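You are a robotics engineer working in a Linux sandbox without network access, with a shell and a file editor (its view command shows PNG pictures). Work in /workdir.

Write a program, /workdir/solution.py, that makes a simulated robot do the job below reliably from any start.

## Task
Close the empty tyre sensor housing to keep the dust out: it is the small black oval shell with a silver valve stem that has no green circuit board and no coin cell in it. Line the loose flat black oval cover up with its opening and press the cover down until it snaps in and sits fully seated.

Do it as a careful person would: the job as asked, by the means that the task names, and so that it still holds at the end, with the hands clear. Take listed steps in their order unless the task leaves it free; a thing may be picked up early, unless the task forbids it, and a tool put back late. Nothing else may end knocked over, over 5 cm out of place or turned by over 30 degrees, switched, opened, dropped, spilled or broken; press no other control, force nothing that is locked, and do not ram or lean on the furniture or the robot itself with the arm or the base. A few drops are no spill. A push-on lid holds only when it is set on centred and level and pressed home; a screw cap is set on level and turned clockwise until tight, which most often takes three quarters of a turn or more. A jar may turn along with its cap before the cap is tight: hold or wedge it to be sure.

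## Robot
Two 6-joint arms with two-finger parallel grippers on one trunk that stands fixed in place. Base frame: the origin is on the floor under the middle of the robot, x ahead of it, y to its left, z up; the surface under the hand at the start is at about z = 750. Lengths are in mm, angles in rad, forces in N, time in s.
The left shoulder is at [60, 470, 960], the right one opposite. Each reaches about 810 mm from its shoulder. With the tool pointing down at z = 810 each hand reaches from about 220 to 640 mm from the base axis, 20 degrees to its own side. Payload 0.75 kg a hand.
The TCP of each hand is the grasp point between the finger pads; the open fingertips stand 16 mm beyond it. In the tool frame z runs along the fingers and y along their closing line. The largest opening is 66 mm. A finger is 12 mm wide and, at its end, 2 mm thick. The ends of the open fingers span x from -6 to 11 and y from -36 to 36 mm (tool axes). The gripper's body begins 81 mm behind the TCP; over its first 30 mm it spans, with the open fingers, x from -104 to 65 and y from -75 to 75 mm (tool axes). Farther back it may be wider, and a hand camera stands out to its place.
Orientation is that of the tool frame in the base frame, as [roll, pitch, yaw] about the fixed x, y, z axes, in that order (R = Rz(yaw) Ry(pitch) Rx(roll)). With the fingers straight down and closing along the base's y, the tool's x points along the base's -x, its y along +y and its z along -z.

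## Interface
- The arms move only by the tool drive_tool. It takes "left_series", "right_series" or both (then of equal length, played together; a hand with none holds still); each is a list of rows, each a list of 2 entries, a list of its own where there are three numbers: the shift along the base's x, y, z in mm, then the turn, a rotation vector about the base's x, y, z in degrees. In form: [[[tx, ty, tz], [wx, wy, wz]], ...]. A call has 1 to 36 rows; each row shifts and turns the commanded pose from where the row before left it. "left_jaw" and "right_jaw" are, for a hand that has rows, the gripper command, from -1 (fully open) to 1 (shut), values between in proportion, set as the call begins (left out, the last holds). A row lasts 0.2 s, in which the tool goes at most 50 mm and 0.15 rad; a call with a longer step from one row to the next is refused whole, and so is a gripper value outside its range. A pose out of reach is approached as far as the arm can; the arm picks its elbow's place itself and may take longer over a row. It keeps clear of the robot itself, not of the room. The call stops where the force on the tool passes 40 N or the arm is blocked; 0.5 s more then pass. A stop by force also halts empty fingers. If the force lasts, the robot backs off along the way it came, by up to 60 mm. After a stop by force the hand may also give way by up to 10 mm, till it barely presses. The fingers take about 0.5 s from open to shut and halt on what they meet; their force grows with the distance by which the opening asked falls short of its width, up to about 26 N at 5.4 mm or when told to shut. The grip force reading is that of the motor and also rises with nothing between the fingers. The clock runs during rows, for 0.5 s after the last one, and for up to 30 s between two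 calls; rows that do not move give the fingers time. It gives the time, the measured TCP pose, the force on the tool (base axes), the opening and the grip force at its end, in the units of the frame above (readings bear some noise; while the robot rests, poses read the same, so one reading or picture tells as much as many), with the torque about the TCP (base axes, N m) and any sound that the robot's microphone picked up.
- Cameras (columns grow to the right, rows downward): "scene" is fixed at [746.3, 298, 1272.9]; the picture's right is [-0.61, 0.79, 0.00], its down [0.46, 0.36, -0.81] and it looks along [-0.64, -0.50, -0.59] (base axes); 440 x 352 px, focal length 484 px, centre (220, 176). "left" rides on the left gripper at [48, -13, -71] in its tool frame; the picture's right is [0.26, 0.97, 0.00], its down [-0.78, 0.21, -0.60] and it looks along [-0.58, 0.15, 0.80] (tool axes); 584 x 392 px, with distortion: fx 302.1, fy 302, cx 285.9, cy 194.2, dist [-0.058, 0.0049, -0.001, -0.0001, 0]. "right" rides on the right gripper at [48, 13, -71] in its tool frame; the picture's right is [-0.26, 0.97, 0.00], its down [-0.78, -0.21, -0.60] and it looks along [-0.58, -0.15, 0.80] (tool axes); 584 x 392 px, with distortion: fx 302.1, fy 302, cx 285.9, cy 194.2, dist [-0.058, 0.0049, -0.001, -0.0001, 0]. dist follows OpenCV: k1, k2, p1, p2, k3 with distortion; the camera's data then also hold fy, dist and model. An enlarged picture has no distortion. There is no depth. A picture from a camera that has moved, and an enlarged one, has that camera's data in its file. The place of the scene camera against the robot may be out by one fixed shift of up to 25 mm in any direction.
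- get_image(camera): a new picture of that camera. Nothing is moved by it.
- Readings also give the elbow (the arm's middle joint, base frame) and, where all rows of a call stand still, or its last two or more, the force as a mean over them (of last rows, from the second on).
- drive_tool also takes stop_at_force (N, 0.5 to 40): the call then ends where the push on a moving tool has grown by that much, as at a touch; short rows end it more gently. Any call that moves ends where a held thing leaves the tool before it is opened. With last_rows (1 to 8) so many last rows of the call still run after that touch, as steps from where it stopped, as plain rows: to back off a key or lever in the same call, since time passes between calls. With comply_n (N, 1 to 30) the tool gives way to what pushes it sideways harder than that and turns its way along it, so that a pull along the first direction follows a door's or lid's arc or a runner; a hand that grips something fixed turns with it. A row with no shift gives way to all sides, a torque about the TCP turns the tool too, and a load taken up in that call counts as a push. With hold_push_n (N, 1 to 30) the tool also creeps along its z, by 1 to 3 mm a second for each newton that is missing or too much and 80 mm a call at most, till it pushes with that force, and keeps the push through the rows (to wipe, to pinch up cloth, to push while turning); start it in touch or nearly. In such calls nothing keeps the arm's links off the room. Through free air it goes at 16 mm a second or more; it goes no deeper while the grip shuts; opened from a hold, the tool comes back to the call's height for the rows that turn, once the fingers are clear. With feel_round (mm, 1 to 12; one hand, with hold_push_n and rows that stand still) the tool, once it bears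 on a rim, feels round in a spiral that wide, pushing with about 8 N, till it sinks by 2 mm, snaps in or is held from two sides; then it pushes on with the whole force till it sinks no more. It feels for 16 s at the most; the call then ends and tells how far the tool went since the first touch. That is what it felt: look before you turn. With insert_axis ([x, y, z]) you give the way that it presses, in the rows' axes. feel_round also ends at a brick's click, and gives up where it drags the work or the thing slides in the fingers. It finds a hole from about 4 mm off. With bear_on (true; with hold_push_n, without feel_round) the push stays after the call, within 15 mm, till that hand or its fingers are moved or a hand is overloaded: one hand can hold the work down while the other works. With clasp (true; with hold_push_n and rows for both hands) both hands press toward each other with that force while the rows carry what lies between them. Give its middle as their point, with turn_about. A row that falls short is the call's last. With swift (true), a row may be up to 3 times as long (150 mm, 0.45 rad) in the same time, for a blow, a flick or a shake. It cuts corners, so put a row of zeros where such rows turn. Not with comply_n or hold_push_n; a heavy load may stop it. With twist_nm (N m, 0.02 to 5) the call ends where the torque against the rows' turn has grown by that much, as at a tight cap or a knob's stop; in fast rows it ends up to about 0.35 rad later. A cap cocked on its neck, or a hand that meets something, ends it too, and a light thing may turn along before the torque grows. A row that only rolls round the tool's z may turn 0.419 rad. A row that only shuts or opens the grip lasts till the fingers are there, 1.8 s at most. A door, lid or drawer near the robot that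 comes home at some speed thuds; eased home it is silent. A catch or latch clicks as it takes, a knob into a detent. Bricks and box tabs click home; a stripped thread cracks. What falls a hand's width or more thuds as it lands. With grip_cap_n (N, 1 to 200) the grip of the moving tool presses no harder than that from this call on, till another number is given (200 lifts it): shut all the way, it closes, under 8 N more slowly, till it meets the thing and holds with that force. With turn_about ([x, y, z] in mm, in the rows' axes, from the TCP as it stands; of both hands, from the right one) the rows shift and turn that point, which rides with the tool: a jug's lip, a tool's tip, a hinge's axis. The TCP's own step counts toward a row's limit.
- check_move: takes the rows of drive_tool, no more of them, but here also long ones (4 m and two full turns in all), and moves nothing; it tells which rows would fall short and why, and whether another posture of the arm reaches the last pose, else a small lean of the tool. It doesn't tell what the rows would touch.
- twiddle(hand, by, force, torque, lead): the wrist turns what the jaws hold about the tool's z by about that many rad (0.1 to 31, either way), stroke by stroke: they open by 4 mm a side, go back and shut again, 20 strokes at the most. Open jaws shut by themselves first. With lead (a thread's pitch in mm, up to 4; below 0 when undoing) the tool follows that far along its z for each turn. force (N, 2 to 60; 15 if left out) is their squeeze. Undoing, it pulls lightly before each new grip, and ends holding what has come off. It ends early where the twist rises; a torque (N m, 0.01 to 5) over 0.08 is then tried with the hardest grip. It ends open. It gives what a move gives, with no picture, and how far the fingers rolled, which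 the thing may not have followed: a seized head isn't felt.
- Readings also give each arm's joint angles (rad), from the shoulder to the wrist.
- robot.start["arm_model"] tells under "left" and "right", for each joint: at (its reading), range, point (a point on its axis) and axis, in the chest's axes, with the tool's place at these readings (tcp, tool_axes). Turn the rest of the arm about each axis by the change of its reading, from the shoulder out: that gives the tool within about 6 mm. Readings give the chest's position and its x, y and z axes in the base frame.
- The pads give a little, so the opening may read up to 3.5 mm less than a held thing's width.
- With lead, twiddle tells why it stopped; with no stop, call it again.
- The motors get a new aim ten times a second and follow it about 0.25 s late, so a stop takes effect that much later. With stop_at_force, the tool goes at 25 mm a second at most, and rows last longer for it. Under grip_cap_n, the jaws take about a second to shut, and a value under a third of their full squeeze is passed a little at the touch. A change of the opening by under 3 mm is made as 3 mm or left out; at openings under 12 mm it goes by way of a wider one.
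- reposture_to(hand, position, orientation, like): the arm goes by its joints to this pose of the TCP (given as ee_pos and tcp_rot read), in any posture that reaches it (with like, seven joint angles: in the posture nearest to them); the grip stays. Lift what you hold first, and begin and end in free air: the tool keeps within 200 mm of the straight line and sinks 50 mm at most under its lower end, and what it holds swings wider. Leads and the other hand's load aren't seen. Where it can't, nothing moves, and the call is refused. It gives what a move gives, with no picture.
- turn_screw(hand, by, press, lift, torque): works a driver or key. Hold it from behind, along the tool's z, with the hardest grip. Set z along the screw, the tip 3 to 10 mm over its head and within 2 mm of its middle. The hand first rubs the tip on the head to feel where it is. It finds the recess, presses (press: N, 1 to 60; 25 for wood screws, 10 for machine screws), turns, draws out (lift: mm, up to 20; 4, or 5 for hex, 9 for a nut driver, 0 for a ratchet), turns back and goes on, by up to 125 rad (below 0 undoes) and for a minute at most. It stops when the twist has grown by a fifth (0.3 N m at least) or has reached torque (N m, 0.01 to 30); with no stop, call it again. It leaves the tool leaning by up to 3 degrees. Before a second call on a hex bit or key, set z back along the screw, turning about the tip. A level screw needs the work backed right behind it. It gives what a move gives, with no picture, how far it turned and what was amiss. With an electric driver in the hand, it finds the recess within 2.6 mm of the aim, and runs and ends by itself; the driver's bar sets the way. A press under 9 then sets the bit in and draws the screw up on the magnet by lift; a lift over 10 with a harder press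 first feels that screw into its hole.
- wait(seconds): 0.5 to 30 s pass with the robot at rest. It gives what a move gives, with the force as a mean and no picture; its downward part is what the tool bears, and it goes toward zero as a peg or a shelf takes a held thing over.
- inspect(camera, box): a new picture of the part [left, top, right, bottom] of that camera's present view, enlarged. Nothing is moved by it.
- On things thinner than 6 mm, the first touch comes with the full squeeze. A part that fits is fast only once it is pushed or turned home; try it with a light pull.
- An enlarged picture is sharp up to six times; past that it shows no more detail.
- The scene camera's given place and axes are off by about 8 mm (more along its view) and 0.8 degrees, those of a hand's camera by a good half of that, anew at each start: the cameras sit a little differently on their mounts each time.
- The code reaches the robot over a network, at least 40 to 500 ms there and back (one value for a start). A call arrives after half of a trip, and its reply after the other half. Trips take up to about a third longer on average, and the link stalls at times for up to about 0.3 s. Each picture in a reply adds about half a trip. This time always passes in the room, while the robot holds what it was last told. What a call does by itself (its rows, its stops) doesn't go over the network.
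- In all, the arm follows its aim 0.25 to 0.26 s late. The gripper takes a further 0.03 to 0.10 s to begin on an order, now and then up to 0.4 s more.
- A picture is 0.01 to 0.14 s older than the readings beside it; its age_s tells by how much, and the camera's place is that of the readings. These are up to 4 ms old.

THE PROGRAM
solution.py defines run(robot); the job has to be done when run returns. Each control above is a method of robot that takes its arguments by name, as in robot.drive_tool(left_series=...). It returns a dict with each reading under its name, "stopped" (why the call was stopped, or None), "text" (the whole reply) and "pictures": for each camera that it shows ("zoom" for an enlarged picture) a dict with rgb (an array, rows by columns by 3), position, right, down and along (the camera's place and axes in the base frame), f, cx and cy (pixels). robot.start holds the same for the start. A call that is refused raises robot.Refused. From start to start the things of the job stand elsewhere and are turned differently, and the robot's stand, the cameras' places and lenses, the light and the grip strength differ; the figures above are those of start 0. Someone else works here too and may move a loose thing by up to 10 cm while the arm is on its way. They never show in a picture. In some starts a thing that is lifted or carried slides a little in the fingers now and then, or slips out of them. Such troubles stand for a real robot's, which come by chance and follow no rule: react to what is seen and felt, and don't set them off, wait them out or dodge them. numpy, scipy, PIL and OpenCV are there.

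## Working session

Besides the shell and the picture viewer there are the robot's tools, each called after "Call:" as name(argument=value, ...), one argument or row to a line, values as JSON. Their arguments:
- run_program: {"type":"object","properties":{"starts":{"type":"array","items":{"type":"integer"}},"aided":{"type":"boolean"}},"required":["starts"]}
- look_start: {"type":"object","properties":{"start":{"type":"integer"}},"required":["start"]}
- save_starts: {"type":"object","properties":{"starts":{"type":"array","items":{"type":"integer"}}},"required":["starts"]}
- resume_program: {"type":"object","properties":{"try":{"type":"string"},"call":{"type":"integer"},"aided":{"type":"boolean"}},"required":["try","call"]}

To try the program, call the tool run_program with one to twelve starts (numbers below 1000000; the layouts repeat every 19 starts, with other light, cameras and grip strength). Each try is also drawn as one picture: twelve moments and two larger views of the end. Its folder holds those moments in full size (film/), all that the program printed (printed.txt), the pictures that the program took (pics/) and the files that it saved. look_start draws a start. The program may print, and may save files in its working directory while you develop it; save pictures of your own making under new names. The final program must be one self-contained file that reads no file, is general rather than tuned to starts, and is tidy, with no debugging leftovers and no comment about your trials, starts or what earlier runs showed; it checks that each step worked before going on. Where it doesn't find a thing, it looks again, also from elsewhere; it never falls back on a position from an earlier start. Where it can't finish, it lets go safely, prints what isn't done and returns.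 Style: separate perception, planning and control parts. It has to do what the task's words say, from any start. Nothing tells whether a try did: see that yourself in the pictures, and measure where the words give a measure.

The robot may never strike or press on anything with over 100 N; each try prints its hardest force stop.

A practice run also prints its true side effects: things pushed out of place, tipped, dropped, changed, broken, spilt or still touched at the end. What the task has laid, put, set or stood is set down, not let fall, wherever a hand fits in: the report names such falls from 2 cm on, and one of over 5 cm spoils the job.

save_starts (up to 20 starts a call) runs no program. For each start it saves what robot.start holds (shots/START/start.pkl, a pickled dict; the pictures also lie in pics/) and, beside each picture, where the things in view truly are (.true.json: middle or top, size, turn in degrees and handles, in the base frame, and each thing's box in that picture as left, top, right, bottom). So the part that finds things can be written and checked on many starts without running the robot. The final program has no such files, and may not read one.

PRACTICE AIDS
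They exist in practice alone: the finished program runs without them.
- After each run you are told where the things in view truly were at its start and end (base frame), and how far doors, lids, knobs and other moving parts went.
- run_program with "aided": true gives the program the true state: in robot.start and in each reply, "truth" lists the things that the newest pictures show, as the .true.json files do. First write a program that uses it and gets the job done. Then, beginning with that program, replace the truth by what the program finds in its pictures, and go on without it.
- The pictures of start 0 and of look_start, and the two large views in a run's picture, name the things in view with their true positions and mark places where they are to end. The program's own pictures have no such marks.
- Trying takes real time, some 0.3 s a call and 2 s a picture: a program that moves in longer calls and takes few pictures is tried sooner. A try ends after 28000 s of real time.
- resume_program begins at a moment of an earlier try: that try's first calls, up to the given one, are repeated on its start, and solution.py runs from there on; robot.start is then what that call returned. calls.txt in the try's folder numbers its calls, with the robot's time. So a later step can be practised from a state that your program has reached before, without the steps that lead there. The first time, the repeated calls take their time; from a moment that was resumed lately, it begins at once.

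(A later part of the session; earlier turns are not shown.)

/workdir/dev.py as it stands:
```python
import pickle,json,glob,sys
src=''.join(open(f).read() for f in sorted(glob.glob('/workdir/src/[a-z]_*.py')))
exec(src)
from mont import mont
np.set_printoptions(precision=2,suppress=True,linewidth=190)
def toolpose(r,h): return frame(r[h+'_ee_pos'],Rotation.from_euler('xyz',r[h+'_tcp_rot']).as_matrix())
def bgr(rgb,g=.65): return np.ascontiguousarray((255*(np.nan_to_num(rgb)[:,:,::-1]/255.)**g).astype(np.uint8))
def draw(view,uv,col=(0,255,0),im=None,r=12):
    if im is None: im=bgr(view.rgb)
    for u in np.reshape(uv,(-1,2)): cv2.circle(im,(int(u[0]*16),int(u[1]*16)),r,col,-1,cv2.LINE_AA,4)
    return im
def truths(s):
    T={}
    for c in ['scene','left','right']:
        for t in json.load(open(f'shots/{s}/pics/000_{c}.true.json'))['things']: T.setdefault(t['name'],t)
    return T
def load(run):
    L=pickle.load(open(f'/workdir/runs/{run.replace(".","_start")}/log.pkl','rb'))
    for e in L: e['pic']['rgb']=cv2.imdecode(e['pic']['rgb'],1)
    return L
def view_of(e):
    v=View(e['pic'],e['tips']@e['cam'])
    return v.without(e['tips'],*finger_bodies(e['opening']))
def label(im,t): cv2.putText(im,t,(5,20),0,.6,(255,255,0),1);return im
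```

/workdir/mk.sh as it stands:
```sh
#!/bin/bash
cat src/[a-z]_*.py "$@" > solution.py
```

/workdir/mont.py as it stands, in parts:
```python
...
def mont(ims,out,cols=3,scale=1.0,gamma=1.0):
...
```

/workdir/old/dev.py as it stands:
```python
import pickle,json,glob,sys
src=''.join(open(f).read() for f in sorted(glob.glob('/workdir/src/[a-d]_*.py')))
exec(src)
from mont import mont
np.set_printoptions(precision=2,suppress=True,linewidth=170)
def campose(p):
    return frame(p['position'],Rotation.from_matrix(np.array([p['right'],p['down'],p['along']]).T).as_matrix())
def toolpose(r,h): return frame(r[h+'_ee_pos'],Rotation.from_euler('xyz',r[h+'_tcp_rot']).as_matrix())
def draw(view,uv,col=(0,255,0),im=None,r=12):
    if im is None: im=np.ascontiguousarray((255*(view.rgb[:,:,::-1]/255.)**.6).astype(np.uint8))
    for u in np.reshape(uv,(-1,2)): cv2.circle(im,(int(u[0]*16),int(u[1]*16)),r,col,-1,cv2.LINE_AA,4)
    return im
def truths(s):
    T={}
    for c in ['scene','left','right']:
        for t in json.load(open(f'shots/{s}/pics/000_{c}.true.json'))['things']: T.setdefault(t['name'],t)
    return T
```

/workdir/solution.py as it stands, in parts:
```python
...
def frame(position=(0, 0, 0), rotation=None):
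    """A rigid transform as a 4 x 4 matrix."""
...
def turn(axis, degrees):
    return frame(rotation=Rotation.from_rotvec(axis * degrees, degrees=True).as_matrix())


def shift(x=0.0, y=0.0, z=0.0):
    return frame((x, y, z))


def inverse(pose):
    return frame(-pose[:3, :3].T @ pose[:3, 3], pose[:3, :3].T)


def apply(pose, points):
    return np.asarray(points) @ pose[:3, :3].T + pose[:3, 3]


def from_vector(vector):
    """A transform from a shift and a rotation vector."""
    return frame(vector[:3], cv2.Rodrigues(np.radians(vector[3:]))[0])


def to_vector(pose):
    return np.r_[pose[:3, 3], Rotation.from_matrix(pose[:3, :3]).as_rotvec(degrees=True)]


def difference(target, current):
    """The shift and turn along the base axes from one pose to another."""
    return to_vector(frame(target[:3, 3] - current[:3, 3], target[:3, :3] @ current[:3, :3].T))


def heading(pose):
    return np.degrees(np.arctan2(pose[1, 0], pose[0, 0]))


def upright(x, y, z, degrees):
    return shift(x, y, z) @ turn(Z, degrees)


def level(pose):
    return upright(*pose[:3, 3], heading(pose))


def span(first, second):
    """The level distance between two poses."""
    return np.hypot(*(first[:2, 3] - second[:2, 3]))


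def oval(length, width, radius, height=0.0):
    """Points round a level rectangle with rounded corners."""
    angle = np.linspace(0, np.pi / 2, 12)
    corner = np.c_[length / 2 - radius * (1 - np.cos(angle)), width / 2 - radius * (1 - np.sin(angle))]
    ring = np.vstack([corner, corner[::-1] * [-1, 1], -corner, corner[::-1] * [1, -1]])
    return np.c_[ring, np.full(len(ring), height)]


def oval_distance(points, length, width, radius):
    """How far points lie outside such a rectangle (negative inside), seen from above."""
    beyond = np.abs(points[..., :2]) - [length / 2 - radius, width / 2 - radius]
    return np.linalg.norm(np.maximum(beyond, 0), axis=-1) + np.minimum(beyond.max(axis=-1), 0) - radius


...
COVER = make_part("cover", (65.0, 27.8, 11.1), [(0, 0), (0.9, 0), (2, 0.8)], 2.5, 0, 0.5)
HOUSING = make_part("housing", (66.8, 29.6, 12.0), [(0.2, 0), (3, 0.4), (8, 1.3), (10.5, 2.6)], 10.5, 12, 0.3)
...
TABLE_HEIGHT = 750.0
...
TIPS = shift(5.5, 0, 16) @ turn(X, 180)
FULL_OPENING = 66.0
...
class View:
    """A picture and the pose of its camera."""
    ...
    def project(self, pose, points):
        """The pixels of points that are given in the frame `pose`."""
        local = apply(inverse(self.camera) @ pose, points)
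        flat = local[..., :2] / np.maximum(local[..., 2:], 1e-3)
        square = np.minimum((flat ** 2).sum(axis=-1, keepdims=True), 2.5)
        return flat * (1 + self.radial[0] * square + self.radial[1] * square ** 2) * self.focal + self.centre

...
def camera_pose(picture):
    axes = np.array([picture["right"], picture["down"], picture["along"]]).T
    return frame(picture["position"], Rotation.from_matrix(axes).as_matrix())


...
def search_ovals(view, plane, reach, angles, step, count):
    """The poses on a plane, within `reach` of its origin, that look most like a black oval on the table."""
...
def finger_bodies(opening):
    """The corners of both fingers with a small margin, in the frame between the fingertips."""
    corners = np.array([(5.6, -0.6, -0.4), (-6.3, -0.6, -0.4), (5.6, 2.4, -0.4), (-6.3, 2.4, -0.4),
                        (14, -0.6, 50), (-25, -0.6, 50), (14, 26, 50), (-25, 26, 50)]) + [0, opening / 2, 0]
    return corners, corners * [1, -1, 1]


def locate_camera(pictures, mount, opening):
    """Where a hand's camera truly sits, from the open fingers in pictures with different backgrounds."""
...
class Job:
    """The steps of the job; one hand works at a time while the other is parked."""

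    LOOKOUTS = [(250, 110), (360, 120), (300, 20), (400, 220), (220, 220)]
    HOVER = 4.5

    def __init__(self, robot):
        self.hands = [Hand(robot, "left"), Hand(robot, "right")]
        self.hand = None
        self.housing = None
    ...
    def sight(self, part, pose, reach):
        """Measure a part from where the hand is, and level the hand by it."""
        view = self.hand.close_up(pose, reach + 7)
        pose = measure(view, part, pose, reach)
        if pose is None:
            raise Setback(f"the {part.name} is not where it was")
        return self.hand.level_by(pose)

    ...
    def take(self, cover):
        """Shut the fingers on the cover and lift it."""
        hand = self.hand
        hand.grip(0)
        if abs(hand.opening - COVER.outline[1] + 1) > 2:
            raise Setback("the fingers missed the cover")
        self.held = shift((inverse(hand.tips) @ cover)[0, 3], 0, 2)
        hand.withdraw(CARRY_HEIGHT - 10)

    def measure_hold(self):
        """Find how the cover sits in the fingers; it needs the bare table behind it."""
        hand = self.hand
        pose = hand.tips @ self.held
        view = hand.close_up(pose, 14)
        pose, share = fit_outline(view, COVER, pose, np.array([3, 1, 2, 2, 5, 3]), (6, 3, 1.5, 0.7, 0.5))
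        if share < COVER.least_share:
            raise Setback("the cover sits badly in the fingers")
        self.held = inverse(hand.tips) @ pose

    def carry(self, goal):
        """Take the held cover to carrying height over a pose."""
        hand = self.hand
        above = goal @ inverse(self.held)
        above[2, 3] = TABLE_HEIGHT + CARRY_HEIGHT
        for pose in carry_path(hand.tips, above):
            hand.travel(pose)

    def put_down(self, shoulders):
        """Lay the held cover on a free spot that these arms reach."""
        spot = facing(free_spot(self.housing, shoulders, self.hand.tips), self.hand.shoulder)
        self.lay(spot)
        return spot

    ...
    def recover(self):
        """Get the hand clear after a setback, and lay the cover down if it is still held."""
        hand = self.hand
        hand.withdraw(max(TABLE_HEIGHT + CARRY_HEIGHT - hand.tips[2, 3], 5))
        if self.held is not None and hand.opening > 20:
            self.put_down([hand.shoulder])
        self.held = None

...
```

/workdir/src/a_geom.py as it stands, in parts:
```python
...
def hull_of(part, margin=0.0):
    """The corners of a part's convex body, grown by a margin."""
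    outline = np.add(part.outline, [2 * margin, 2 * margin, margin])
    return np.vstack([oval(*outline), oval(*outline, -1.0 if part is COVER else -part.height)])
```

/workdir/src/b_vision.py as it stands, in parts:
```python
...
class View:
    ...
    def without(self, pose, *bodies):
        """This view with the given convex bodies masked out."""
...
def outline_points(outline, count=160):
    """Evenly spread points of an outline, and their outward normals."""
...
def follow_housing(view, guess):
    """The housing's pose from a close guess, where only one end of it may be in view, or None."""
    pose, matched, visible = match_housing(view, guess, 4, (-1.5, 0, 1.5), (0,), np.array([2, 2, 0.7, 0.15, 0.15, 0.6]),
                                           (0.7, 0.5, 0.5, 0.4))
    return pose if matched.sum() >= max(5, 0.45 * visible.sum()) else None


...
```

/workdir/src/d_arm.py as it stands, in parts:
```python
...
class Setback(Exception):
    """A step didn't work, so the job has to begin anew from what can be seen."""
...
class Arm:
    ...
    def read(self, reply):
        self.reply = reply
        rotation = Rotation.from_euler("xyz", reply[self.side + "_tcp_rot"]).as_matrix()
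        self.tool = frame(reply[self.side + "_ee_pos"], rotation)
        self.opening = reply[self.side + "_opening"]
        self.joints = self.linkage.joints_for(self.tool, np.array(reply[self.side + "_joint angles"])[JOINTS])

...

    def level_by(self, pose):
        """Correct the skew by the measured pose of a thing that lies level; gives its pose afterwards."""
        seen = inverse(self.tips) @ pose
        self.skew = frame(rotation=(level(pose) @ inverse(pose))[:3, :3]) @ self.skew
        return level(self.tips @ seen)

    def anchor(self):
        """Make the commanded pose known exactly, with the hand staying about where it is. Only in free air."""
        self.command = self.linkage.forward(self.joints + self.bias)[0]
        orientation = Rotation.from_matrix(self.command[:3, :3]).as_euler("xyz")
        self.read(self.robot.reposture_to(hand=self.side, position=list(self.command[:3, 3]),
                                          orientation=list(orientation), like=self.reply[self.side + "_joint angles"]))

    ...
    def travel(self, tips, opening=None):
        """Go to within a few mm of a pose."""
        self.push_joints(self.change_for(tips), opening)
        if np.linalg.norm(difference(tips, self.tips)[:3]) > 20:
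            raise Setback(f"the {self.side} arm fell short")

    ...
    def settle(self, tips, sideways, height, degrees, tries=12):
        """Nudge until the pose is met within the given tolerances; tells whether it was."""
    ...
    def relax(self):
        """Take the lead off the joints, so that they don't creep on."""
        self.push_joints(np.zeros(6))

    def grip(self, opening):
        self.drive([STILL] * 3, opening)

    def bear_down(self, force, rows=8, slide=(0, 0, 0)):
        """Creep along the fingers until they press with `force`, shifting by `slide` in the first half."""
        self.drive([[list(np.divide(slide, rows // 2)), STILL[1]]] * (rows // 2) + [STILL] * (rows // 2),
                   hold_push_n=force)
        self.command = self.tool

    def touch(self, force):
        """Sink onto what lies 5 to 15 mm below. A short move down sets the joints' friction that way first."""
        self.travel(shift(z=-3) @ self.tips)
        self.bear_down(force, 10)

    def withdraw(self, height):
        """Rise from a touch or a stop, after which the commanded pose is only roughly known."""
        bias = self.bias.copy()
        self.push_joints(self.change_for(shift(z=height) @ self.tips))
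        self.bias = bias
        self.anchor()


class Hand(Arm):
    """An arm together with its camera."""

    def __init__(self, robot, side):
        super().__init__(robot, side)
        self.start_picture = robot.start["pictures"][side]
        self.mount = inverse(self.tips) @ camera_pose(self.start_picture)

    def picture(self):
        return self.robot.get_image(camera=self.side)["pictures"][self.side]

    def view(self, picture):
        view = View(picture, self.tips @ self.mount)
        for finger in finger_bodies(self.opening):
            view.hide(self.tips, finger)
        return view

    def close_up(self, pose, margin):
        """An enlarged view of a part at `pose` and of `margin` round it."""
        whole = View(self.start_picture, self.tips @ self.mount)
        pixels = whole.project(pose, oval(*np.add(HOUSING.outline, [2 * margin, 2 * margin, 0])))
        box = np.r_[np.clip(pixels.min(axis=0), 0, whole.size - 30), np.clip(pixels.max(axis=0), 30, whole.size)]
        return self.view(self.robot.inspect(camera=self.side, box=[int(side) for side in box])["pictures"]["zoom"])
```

View /workdir/v/a.png

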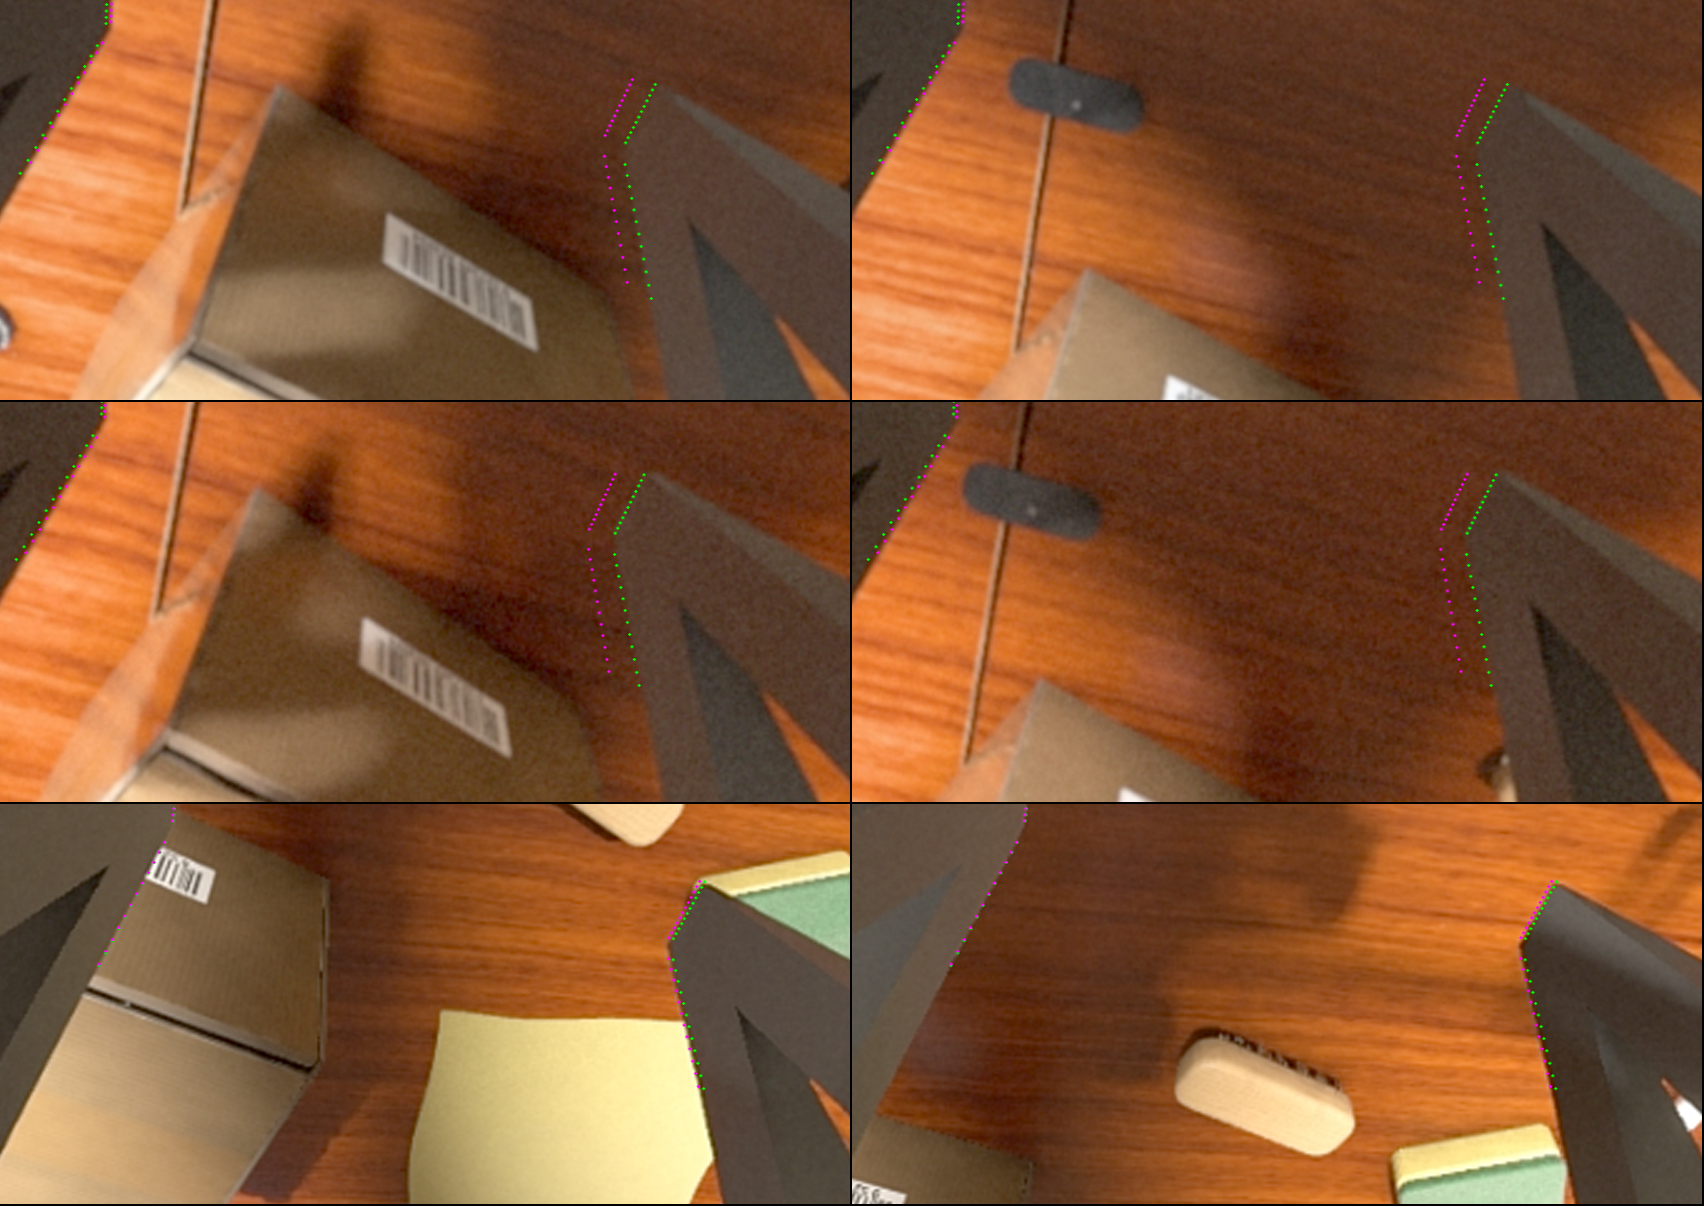

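```bash
cd /workdir && cat > src/c_plan.py <<'EOF'


# ---------------------------------------------------------------- planning

REACH = 586.0           # of the TCP from the shoulder's axis, with the fingers straight down
WRIST_LENGTH = 216.0    # from the wrist to the fingertips
GRIP_PLACE = 20.5       # the cover is held this far from its middle, which keeps the fingers off the stem
CARRY_HEIGHT = 38.0
TRANSIT_HEIGHT = 110.0


def toward(pose, shoulder):
    """The level direction from a pose to a shoulder."""
    return (shoulder[:3, 3] - pose[:3, 3]) * [1, 1, 0] / span(pose, shoulder)


def facing(pose, shoulder):
    """A part's pose, turned end for end if need be so that its x points to the shoulder's side."""
    return pose if pose[:3, 0] @ toward(pose, shoulder) >= 0 else pose @ turn(Z, 180)


def overreach(part, shoulder):
    """How far a part lies beyond where an upright hand can hold its nearer end."""
    return span(facing(part, shoulder) @ shift(GRIP_PLACE) @ inverse(TIPS), shoulder) - REACH


def leaning(tips, shoulder):
    """A pose of the fingertips, leant toward the shoulder as far as the arm needs to reach it."""
    inward = toward(tips, shoulder)
    beyond = max(span(tips @ shift(z=WRIST_LENGTH) @ inverse(TIPS), shoulder) - REACH, 0)
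    by_leaning = min(beyond, WRIST_LENGTH / 2)
    lean = turn(np.cross(Z, inward), np.degrees(np.arcsin(by_leaning / WRIST_LENGTH)))
    return frame(tips[:3, 3] + inward * (beyond - by_leaning), lean[:3, :3] @ tips[:3, :3])


def clearance(housing, cover):
    """The gap between the housing with its stem, and a cover with room for the fingers beside it."""
    stem = np.linspace(STEM[:4].mean(axis=0), STEM[4:].mean(axis=0), 2)[:, None] + np.linspace(-20, 20, 5)[:, None] * Y
    taken = apply(inverse(cover) @ housing, np.vstack([oval(*HOUSING.outline), stem.reshape(-1, 3)]))
    return oval_distance(taken, COVER.outline[0], 55, 10).min()


def drawn(housing, shoulder):
    """Where the housing has to be drawn for an arm to close it; its own pose if it is near enough."""
    beyond = overreach(housing, shoulder)
    return shift(*toward(housing, shoulder) * (beyond + 10)) @ housing if beyond > 0 else housing


def closing_effort(housing, cover, shoulder):
    """How ill an arm is placed to close the housing: the way to draw it, and tolls for a handover and a crowd."""
    goal = drawn(housing, shoulder)
    crowded = goal is not housing and clearance(goal, cover) < 10
    return span(goal, housing) + 8 * (overreach(cover, shoulder) > 0) + 40 * crowded


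def free_spot(housings, shoulders, near):
    """A place for the cover in front of the robot that these arms reach and that is clear of the housing's poses."""
    def cost(spot):
        beyond = max(overreach(spot, shoulder) for shoulder in shoulders)
        gap = min(clearance(housing, spot) for housing in housings)
        return 3 * max(beyond + 20, 0) + 2 * max(35 - gap, 0) + 0.02 * span(spot, near)

    return min((upright(x, y, TABLE_HEIGHT + COVER.height, 90) for x in (335, 355, 375, 395) for y in range(-200, 201, 10)),
               key=cost)


def carry_path(start, goal):
    """A level way that keeps to the robot's side of the table, and turns only in its last leg."""
    corner = start.copy()
    corner[:3, 3] = min(start[0, 3], goal[0, 3]), goal[1, 3], goal[2, 3]
    return [corner, goal]
EOF
python3 - <<'EOF'
s=open('/workdir/src/d_arm.py').read()
s=s.replace('''    def level_by(self, pose):
        """Correct the skew by the measured pose of a thing that lies level; gives its pose afterwards."""
        seen = inverse(self.tips) @ pose
        self.skew = frame(rotation=(level(pose) @ inverse(pose))[:3, :3]) @ self.skew
        return level(self.tips @ seen)
''','''    def level_by(self, pose, weight):
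        """Correct the skew by the measured pose of a thing that lies level; gives its pose afterwards."""
        seen = inverse(self.tips) @ pose
        self.skew = from_vector(weight * difference(level(pose), pose)) @ self.skew
        return level(self.tips @ seen)
''')
s=s[:s.index('class Hand(Arm)')]+'''class Hand(Arm):
    """An arm together with its camera; `held` is the cover's pose between the fingertips while they hold it."""

    def __init__(self, robot, side):
        super().__init__(robot, side)
        self.start_picture = robot.start["pictures"][side]
        self.mount = inverse(self.tips) @ camera_pose(self.start_picture)
        self.held = None

    def picture(self):
        return self.robot.get_image(camera=self.side)["pictures"][self.side]

    def view(self, picture):
        return View(picture, self.tips @ self.mount).without(self.tips, *finger_bodies(self.opening))

    def past_cover(self, view):
        """A view with the held cover, if any, masked out."""
        return view if self.held is None else view.without(self.tips @ self.held, hull_of(COVER, 0.5))

    def close_up(self, pose, margin):
        """An enlarged view of a part at `pose` and of `margin` round it."""
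        whole = View(self.start_picture, self.tips @ self.mount)
        pixels = whole.project(pose, oval(*np.add(HOUSING.outline, [2 * margin, 2 * margin, 0])))
        box = np.r_[np.clip(pixels.min(axis=0), 0, whole.size - 30), np.clip(pixels.max(axis=0), 30, whole.size)]
        return self.view(self.robot.inspect(camera=self.side, box=[int(side) for side in box])["pictures"]["zoom"])
'''
open('/workdir/src/d_arm.py','w').write(s)
EOF
cat > src/e_job.py <<'EOF'


# ---------------------------------------------------------------- the job

class Job:
    """The steps of the job; one hand works at a time while the other is parked."""

    LOOKOUTS = [(250, 110), (360, 120), (300, 20), (400, 220), (220, 220)]

    def __init__(self, robot):
        self.hands = [Hand(robot, "left"), Hand(robot, "right")]
        self.hand = self.hands[0]
        self.poses = {}

    # ---- moving between places

    def prepare(self):
        for hand in self.hands:
            hand.anchor()
            self.park(hand)
            hand.mount = locate_camera([hand.start_picture, hand.picture()], hand.mount, hand.opening)

    def rise(self, hand):
        height = TABLE_HEIGHT + TRANSIT_HEIGHT - hand.tips[2, 3]
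        if height > 15:
            hand.travel(leaning(shift(z=height) @ hand.tips, hand.shoulder))

    def park(self, hand):
        self.rise(hand)
        hand.skew = frame()
        hand.travel(upright(250, np.copysign(380, hand.shoulder[1, 3]), 950, 180), FULL_OPENING)

    def use(self, hand):
        if hand is not self.hand:
            self.park(self.hand)
        self.hand = hand

    # ---- looking

    def scan(self, wanted):
        """Look for the wanted parts from where the hand is; gives those that are still missing."""
        hand, missing = self.hand, list(wanted)
        view = hand.past_cover(hand.view(hand.picture()))
        for guess in search_ovals(view, shift(440, 0, TABLE_HEIGHT + 6), (200, 340), range(0, 180, 12), 2.0, 5):
            view = hand.past_cover(hand.close_up(guess, 30))
            for part in missing:
                pose = LOCATE[part](view, guess @ shift(z=part.height - 6), 14)
                if pose is not None:
                    self.poses[part] = level(pose)
                    missing.remove(part)
                    break
            if not missing:
                break
        return missing

    def survey(self):
        """Find the empty housing and the loose cover, from as many lookouts as it takes."""
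        missing = [HOUSING, COVER]
        for x, y in self.LOOKOUTS:
            for hand in self.hands:
                self.use(hand)
                self.rise(hand)
                hand.skew = frame()
                hand.travel(upright(x, np.copysign(y, hand.shoulder[1, 3]), 980, 180), FULL_OPENING)
                missing = self.scan(missing)
                if not missing:
                    return
        raise Setback(f"the {missing[0].name} was not found")

    def sight(self, part, reach):
        """Measure a part from where the hand is and level the hand by it; gives the part's pose as this hand takes it."""
        hand = self.hand
        view = hand.past_cover(hand.close_up(self.poses[part], reach + 5))
        pose = LOCATE[part](view, self.poses[part], reach)
        if pose is None:
            raise Setback(f"the {part.name} is not where it was")
        self.poses[part] = hand.level_by(pose, 1.0 if part is HOUSING or reach > 20 else 0.5)
        return facing(self.poses[part], hand.shoulder)

    def overlook(self, part):
        """Go over a part with the empty hand and measure it from there."""
        hand = self.hand
        self.rise(hand)
        hand.skew = frame()
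        above = facing(self.poses[part], hand.shoulder) @ shift(45, 0, TRANSIT_HEIGHT - part.height)
        hand.travel(leaning(above, hand.shoulder), FULL_OPENING)
        return self.sight(part, 40)

    # ---- handling the cover

    def pick_up(self):
        hand = self.hand
        cover = self.overlook(COVER)
        if overreach(cover, hand.shoulder) > 12:
            raise Setback("the cover is out of reach")
        for height, reach in ((45, 15), (20, 8)):
            hand.travel(cover @ shift(GRIP_PLACE, 0, height), 46)
            cover = self.sight(COVER, reach)
        for _ in range(3):
            hand.settle(cover @ shift(GRIP_PLACE, 0, 7), 0.7, 1.5, 0.7)
            cover = self.sight(COVER, 4)
            if span(hand.tips, cover @ shift(GRIP_PLACE)) < 1.5:
                break
        hand.touch(3)
        self.take(self.sight(COVER, 4))

    def take(self, cover):
        """Shut the fingers on the cover and lift it."""
        hand = self.hand
        hand.grip(0)
        if abs(hand.opening - COVER.outline[1] + 1) > 2:
            raise Setback("the fingers missed the cover")
        hand.held = shift((inverse(hand.tips) @ cover)[0, 3], 0, 3)
        hand.withdraw(CARRY_HEIGHT - 10)
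        self.measure_hold()

    def measure_hold(self):
        """Find how the cover sits in the fingers, from the part of its outline that has the table behind it."""
        hand = self.hand
        pose = hand.tips @ hand.held
        view = hand.close_up(pose, 12).without(self.poses[HOUSING], hull_of(HOUSING, 2), STEM)
        pose, share = fit_cover(view, pose, [3, 0.5, 1, 1.5, 5, 2], (5, 3, 1.5, 0.7, 0.5))
        if share < 0.7:
            raise Setback("the cover sits badly in the fingers")
        hand.held = inverse(hand.tips) @ pose

    def carry(self, goal):
        """Take the held cover to carrying height over a pose."""
        hand = self.hand
        above = goal @ inverse(hand.held)
        above[2, 3] = TABLE_HEIGHT + CARRY_HEIGHT
        for pose in carry_path(hand.tips, above):
            hand.travel(leaning(pose, hand.shoulder))

    def put_down(self, shoulders):
        """Lay the held cover on a free spot that these arms reach."""
        hand, housing = self.hand, self.poses[HOUSING]
        spot = facing(free_spot([housing], shoulders, hand.tips), hand.shoulder)
        self.carry(spot)
        self.measure_hold()
        hand.travel(spot @ shift(z=14) @ inverse(hand.held))
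        hand.touch(3)
        self.poses[COVER] = level(hand.tips @ hand.held)
        hand.held = None
        hand.grip(40)
        hand.withdraw(CARRY_HEIGHT)

    # ---- closing the housing

    def draw_nearer(self):
        """Draw the housing within reach with the fingertips on its floor."""
        hand = self.hand
        housing = self.overlook(HOUSING)
        for height, reach in ((55, 15), (25, 8)):
            hand.travel(leaning(housing @ shift(z=-8), hand.shoulder) @ shift(z=height + 8), 40)
            housing = self.sight(HOUSING, reach)
        hand.grip(0)
        hand.settle(leaning(housing @ shift(z=-8), hand.shoulder) @ shift(z=13), 1.0, 1.5, 1.5)
        hand.touch(4)
        way = drawn(housing, hand.shoulder)[:3, 3] - housing[:3, 3]
        hand.bear_down(4, 2 * int(np.clip(np.linalg.norm(way) / 4, 3, 18)), way)
        self.poses[HOUSING] = shift(*way) @ self.poses[HOUSING]
        hand.withdraw(CARRY_HEIGHT)
        hand.grip(40)
        self.sight(HOUSING, 30)

    def over_housing(self, gap):
        """The pose of the fingertips `gap` over the rim in which the held cover is lined up with the opening."""
        housing = facing(self.poses[HOUSING], self.hand.shoulder)
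        if housing[:3, 0] @ self.hand.tips[:3, 0] < 0:
            housing = housing @ turn(Z, 180)
        tips = housing @ inverse(self.hand.held)
        tips[2, 3] = housing[2, 3] + gap
        return tips

    def line_up(self):
        """Bring the held cover to just over the opening, watching the housing's rim past its end."""
        hand = self.hand
        self.carry(facing(self.poses[HOUSING], hand.shoulder) @ shift(-35))
        self.sight(HOUSING, 40)
        hand.travel(leaning(self.over_housing(24) @ shift(-30), hand.shoulder))
        self.sight(HOUSING, 8)
        self.measure_hold()
        hand.travel(self.over_housing(22))
        for gap, tolerance in ((14, 1.5), (6, 0.8), (3, 0.5), (1.3, 0.3)):
            for _ in range(6):
                hand.settle(self.over_housing(gap), 0.7 * tolerance, 1.2 * tolerance, max(0.7 * tolerance, 0.4))
                hand.relax()
                self.follow()
                error = to_vector(inverse(self.over_housing(gap)) @ hand.tips)
                sideways = error[1] + np.radians(error[5]) * np.array([12, -53])
                if abs(error[0]) < 1.5 * tolerance and np.abs(sideways).max() < tolerance and abs(error[2]) < 2 * tolerance:
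                    break
            else:
                raise Setback("the cover would not line up")

    def follow(self):
        hand = self.hand
        view = hand.close_up(self.poses[HOUSING], 9)
        pose = follow_housing(hand.past_cover(view), self.poses[HOUSING])
        if pose is None:
            raise Setback("the housing is not where it was")
        self.poses[HOUSING] = level(pose)
        cover = hand.tips @ hand.held
        fit_cover(view.without(pose, hull_of(HOUSING, 1), STEM), cover, [1, 0.3, 0.3, 0.3, 1, 0.5], (2, 1, 0.5))

    def release(self):
        hand = self.hand
        self.poses[COVER] = level(hand.tips @ hand.held)
        hand.held = None
        hand.grip(33)
        hand.travel(shift(z=20) @ hand.tips)

    def press(self):
        """Press on the cover's middle with the shut fingers, harder by steps, until it snaps."""
        hand = self.hand
        middle = leaning(facing(self.poses[HOUSING], hand.shoulder), hand.shoulder)
        hand.travel(middle @ shift(z=22), 0)
        hand.settle(middle @ shift(z=10), 0.7, 1.5, 1.0)
        hand.touch(4)
        snapped, before = False, 4
        for force in (10, 13, 16, 19):
            hand.bear_down(force, 8, toward(middle, hand.shoulder) * 0.45 * (force - before))
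            snapped, before = "snap" in hand.reply["text"], force
            if snapped:
                break
        hand.withdraw(25)
        return snapped

    def inspect(self):
        hand = self.hand
        for x, y, z in ((GRIP_PLACE, 0, 20), (GRIP_PLACE, 0, 45)):
            hand.travel(facing(self.poses[HOUSING], hand.shoulder) @ shift(x, y, z), 50)
            hand.close_up(self.poses[HOUSING], 8)

    def close_housing(self):
        self.survey()
        closer = min(self.hands, key=lambda hand: closing_effort(self.poses[HOUSING], self.poses[COVER], hand.shoulder))
        if overreach(self.poses[HOUSING], closer.shoulder) > 0:
            self.use(closer)
            self.draw_nearer()
        if overreach(self.poses[COVER], closer.shoulder) > 0:
            self.use(min(self.hands, key=lambda hand: overreach(self.poses[COVER], hand.shoulder)))
            self.pick_up()
            self.put_down([hand.shoulder for hand in self.hands])
        self.use(closer)
        self.pick_up()
        self.line_up()
        self.release()
        self.inspect()
        print(self.press())
        self.inspect()

    def recover(self):
        """Get the hand clear after a setback, and lay the cover down if it is still held."""
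        hand = self.hand
        hand.withdraw(max(TABLE_HEIGHT + CARRY_HEIGHT - hand.tips[2, 3], 5))
        if hand.held is not None and hand.opening > 20:
            self.scan([HOUSING])
            self.put_down([hand.shoulder])
        hand.held = None
EOF
cat > xlib.py <<'EOF'

import pickle,time,inspect as _i,traceback
np.set_printoptions(precision=2,suppress=True,linewidth=190)
LOG=[]
DBG=open('dbg.txt','w')
def note(*a): print(*a,file=DBG,flush=True)
def where(): return '<'.join(f.function for f in _i.stack(0)[2:9] if f.function not in('close_up','run','w','sight','f','<module>','_run_code','_run_module_code','_run_module_as_main','run_path','close_housing','main'))[:40]
_view=Hand.view
def _logged_view(self,picture):
    v=_view(self,picture)
    ok,jpg=cv2.imencode('.png',picture['rgb'])
    LOG.append(dict(tag=where(),pic=dict(picture,rgb=jpg),tips=self.tips,tool=self.tool,cam=self.mount,opening=self.opening,side=self.side,held=self.held,truth=getattr(self.robot,'truth',None),fits=[],call=getattr(self.robot,'calls',0),skew=self.skew,poses={p.name:q for p,q in JOB[0].poses.items()} if JOB else {}))
    v.entry=LOG[-1];v.index=len(LOG)-1
    return v
Hand.view=_logged_view
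JOB=[]
_init=Job.__init__
def init(self,robot): _init(self,robot);JOB.append(self)
Job.__init__=init
def said(view,name,pose,q):
    if hasattr(view,'entry'):
        e=view.entry;e['fits'].append((name,pose))
        note(f"[{view.index}] c{e['call']} {e['side'][0]} {e['tag'][:18]} {name[:4]} {q} rel",to_vector(inverse(e['tips'])@pose),'abs',pose[:3,3].round(1),round(heading(pose),1),to_vector(inverse(level(pose))@pose)[3:5].round(1))
_fit=fit_cover
def fit_cover(view,*a,**k):
    pose,share=_fit(view,*a,**k)
    if _i.stack(0)[1].function not in('locate_cover','<listcomp>'): said(view,'cover',pose,f'{share:.2f}')
    view.shares=getattr(view,'shares',[])+[round(float(share),2)]
    return pose,share
_lc=locate_cover
def locate_cover(view,*a,**k):
    pose=_lc(view,*a,**k)
    if pose is None: note(f'[{view.index}] no cover',view.shares)
    else: said(view,'cover',pose,max(view.shares))
    return pose
LOCATE[COVER]=locate_cover
_match=match_housing
def match_housing(view,*a,**k):
    pose,m,v=_match(view,*a,**k);said(view,'housing',pose,f'{m.sum()}/{v.sum()}');return pose,m,v
def spy(cls,name,after):
    f=getattr(cls,name)
    def w(self,*a,**k):
        t0=self.tips if hasattr(self,'tips') else None
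        r=f(self,*a,**k);note('   ',name,*after(self,t0,r,a,k));return r
    setattr(cls,name,w)
spy(Arm,'bear_down',lambda s,t,r,a,k:(a[0],'moved',difference(s.tips,t),'z',round(s.tips[2,3],2),s.reply.get(s.side+'_mean force')))
spy(Arm,'grip',lambda s,t,r,a,k:(a[0],'->',s.opening,difference(s.tips,t)[:3]))
spy(Arm,'withdraw',lambda s,t,r,a,k:(round(a[0]),difference(s.tips,t)))
spy(Arm,'travel',lambda s,t,r,a,k:(s.side[0],a[0][:3,3].round(),round(heading(a[0])),'err',difference(s.tips,a[0]).round(1)))
spy(Arm,'settle',lambda s,t,r,a,k:(r,difference(a[0],s.tips)))
_sinit=Setback.__init__
def sinit(self,*a): _sinit(self,*a);note('SETBACK',*a)
Setback.__init__=sinit
class Proxy:
    def __init__(s,r): s.r=r;s.start=r.start;s.Refused=r.Refused;s.truth=None;s.calls=0;s.last={}
    def __getattr__(s,n):
        def f(**k):
            a=getattr(s.r,n)(**k);s.calls+=1
            if a.get('truth'):
                s.truth=[t for t in a['truth'] if t['name'] in('sensor cover','empty sensor housing')]
                for t in s.truth:
                    d=(t['centre'],t['yaw'],t.get('tilt'),t['foot_top_z'])
                    if s.last.get(t['name'])!=d: s.last[t['name']]=d;note('      truth',t['name'][-7:],*d)
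            ex=[l for l in a['text'].split('\n') if l.startswith(('heard','stopped'))]
            if ex or a['stopped']: note('   call',s.calls,n,ex,a['stopped'])
            return a
        return f
def dump(): pickle.dump(LOG,open('log.pkl','wb'))
EOF
cat > x1.py <<'EOF'
def run(robot):
  robot=Proxy(robot)
  try:
    j=Job(robot);j.prepare()
    for k in range(3):
      try: j.close_housing();break
      except Setback as e: print(repr(e));j.recover()
    j.park(j.hand)
  except Exception as e: print(traceback.format_exc())
  finally: dump()
EOF
cat > sh.py <<'EOF'
from dev import *
L=load(sys.argv[1]);sl=eval('np.r_[%s]'%sys.argv[2]) if len(sys.argv)>2 and sys.argv[2]!=':' else range(len(L))
o=[]
for i in sl:
    if i>=len(L): break
    e=L[i];im=label(bgr(e['pic']['rgb']),f"{i} {e['side'][0]} {e['tag']}");v=view_of(e)
    for part,pose in e.get('fits',[]):
        if part=='cover': draw(v,v.project(pose,outline_points(COVER.outline,50)[0]),im=im,r=16)
        else: draw(v,v.project(pose,SPECKS),im=im,r=14,col=(255,255,0))
    o.append(im)
mont(o,'v/a.png',int(sys.argv[3]) if len(sys.argv)>3 else 4,float(sys.argv[4]) if len(sys.argv)>4 else .7)
EOF
./mk.sh xlib.py x1.py; python3 -c "
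import ast;ast.parse(open('solution.py').read())"
```

```text
(no output)
```

Call:
run_program(
  starts=[10,3],
  aided=true,
)

```text
start 10: the program ran to its end; ended at 211 s after 183 calls; force stops 0; side effects: none; picture: runs/026_start10/film.png
truly, at the start (base frame, mm): empty sensor housing middle [334.0, 29.0, 763.0], turned -104.0 degrees; valve nut middle [345.0, 23.0, 764.0], turned to 0.0 degrees (shut 0.0, open 720.0); sensor cover middle [400.0, 100.0, 751.0], turned -90.0 degrees; spares box lid middle [620.0, 176.0, 898.0], turned to -0.0 degrees (shut 0.0, open 150.0); nail brush middle [490.0, 430.0, 767.0], turned -115.0 degrees; spares box middle [622.0, 184.0, 825.0], turned -21.0 degrees; thread spool middle [629.0, 203.0, 774.0], turned -90.0 degrees; old coin cell middle [600.0, -156.0, 753.0], turned -77.0 degrees; zip bag flap middle [626.0, -56.0, 752.0], turned to -0.0 degrees (shut 0.0, open 120.0); sensor board middle [606.0, -181.0, 753.0], turned -77.0 degrees; zip bag middle [637.0, -70.0, 753.0], turned -90.0 degrees; new coin cell middle [649.0, -85.0, 753.0], turned 28.0 degrees; sponge middle [565.0, 570.0, 766.0]; zip bag flap middle [666.0, -157.0, 752.0], turned to -0.0 degrees (shut 0.0, open 120.0); old coin cell middle [696.0, -13.0, 755.0], turned -83.0 degrees; new coin cell middle [684.0, -137.0, 755.0], turned -66.0 degrees
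truly, at the end (base frame, mm): empty sensor housing middle [338.0, 44.0, 763.0], turned -104.0 degrees; nail brush middle [490.0, 430.0, 767.0], turned -115.0 degrees; bare sensor board middle [522.0, -547.0, 753.0], turned -95.0 degrees; sensor cover middle [320.0, 48.0, 762.0], turned 80.0 degrees; sponge middle [565.0, 570.0, 766.0]; tester button middle [550.0, -593.0, 774.0], slid to -0.0 (shut 0.0, open 2.0); valve nut middle [350.0, 37.0, 764.0], turned to 3.2 degrees (shut 0.0, open 720.0); spares box lid middle [620.0, 176.0, 898.0], turned to -0.0 degrees (shut 0.0, open 150.0); marker pen middle [490.0, 680.0, 759.0], turned -15.0 degrees; new coin cell middle [511.0, -652.0, 753.0], turned -50.0 degrees; spares box middle [622.0, 184.0, 825.0], turned -21.0 degrees
truly, parts that move: valve nut turns from 0 (shut) to 720 (open) degrees: 0 at the start, 0 to 3.2 on the way, 3.2 at the end; spares box lid turns from 0 (shut) to 150 (open) degrees: -0 at the start, -0 to -0 on the way, -0 at the end; zip bag flap turns from 0 (shut) to 120 (open) degrees: -0 at the start, -0 to -0 on the way, -0 at the end; zip bag flap turns from 0 (shut) to 120 (open) degrees: -0 at the start, -0 to -0 on the way, -0 at the end; lamp switch slides from 0 (shut) to 12 (open) mm: 12 at the start, 12 to 12 on the way, 12 at the end; tester button slides from 0 (shut) to 2 (open) mm: -0 at the start, -0 to -0 on the way, -0 at the end; valve nut turns from 0 (shut) to 720 (open) degrees: 0 at the start, 0 to 0 on the way, 0 at the end; zip bag flap turns from 0 (shut) to 120 (open) degrees: -0 at the start, -0 to -0 on the way, -0 at the end
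Setback('the housing is not where it was')
Setback('the housing is not where it was')
True

start 3: the program ran to its end; ended at 182 s after 154 calls; force stops 0; side effects: none; picture: runs/026_start3/film.png
truly, at the start (base frame, mm): empty sensor housing middle [376.0, -116.0, 763.0], turned 152.0 degrees; sensor cover middle [400.0, 100.0, 751.0], turned -90.0 degrees; spares box lid middle [620.0, 176.0, 898.0], turned to -0.0 degrees (shut 0.0, open 150.0); valve nut middle [367.0, -126.0, 764.0], turned to 0.0 degrees (shut 0.0, open 720.0); spares box middle [622.0, 184.0, 825.0], turned -21.0 degrees; thread spool middle [664.0, 168.0, 774.0], turned -90.0 degrees; nail brush middle [490.0, 430.0, 767.0], turned -115.0 degrees; old coin cell middle [600.0, -156.0, 753.0], turned -77.0 degrees; zip bag flap middle [626.0, -56.0, 752.0], turned to -0.0 degrees (shut 0.0, open 120.0); sensor board middle [606.0, -181.0, 753.0], turned -77.0 degrees; zip bag middle [637.0, -70.0, 753.0], turned -90.0 degrees; old coin cell middle [696.0, -13.0, 755.0], turned -83.0 degrees; new coin cell middle [649.0, -85.0, 753.0], turned 28.0 degrees; open tyre sensor middle [716.0, -24.0, 763.0], turned -83.0 degrees; sensor board middle [699.0, -38.0, 755.0], turned -83.0 degrees; zip bag flap middle [666.0, -157.0, 752.0], turned to -0.0 degrees (shut 0.0, open 120.0)
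truly, at the end (base frame, mm): empty sensor housing middle [376.0, -116.0, 763.0], turned 152.0 degrees; nail brush middle [490.0, 430.0, 767.0], turned -115.0 degrees; valve nut middle [367.0, -126.0, 764.0], turned to 0.0 degrees (shut 0.0, open 720.0); bare sensor board middle [522.0, -547.0, 753.0], turned -95.0 degrees; sponge middle [565.0, 570.0, 766.0]; spares box lid middle [620.0, 176.0, 898.0], turned to -0.0 degrees (shut 0.0, open 150.0); sensor cover middle [346.0, 9.0, 751.0], turned -83.0 degrees; spares box middle [622.0, 184.0, 825.0], turned -21.0 degrees; cell tester middle [600.0, -585.0, 764.0], turned -90.0 degrees
truly, parts that move: spares box lid turns from 0 (shut) to 150 (open) degrees: -0 at the start, -0 to -0 on the way, -0 at the end; valve nut turns from 0 (shut) to 720 (open) degrees: 0 at the start, 0 to 0 on the way, 0 at the end; zip bag flap turns from 0 (shut) to 120 (open) degrees: -0 at the start, -0 to -0 on the way, -0 at the end; zip bag flap turns from 0 (shut) to 120 (open) degrees: -0 at the start, -0 to -0 on the way, -0 at the end; lamp switch slides from 0 (shut) to 12 (open) mm: 12 at the start, 12 to 12 on the way, 12 at the end; tester button slides from 0 (shut) to 2 (open) mm: -0 at the start, -0 to -0 on the way, -0 at the end; zip bag flap turns from 0 (shut) to 120 (open) degrees: -0 at the start, -0 to -0 on the way, -0 at the end; valve nut turns from 0 (shut) to 720 (open) degrees: 0 at the start, 0 to 0 on the way, 0 at the end
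Setback('the fingers missed the cover')
Setback('the housing is not where it was')
Setback('the fingers missed the cover')
```

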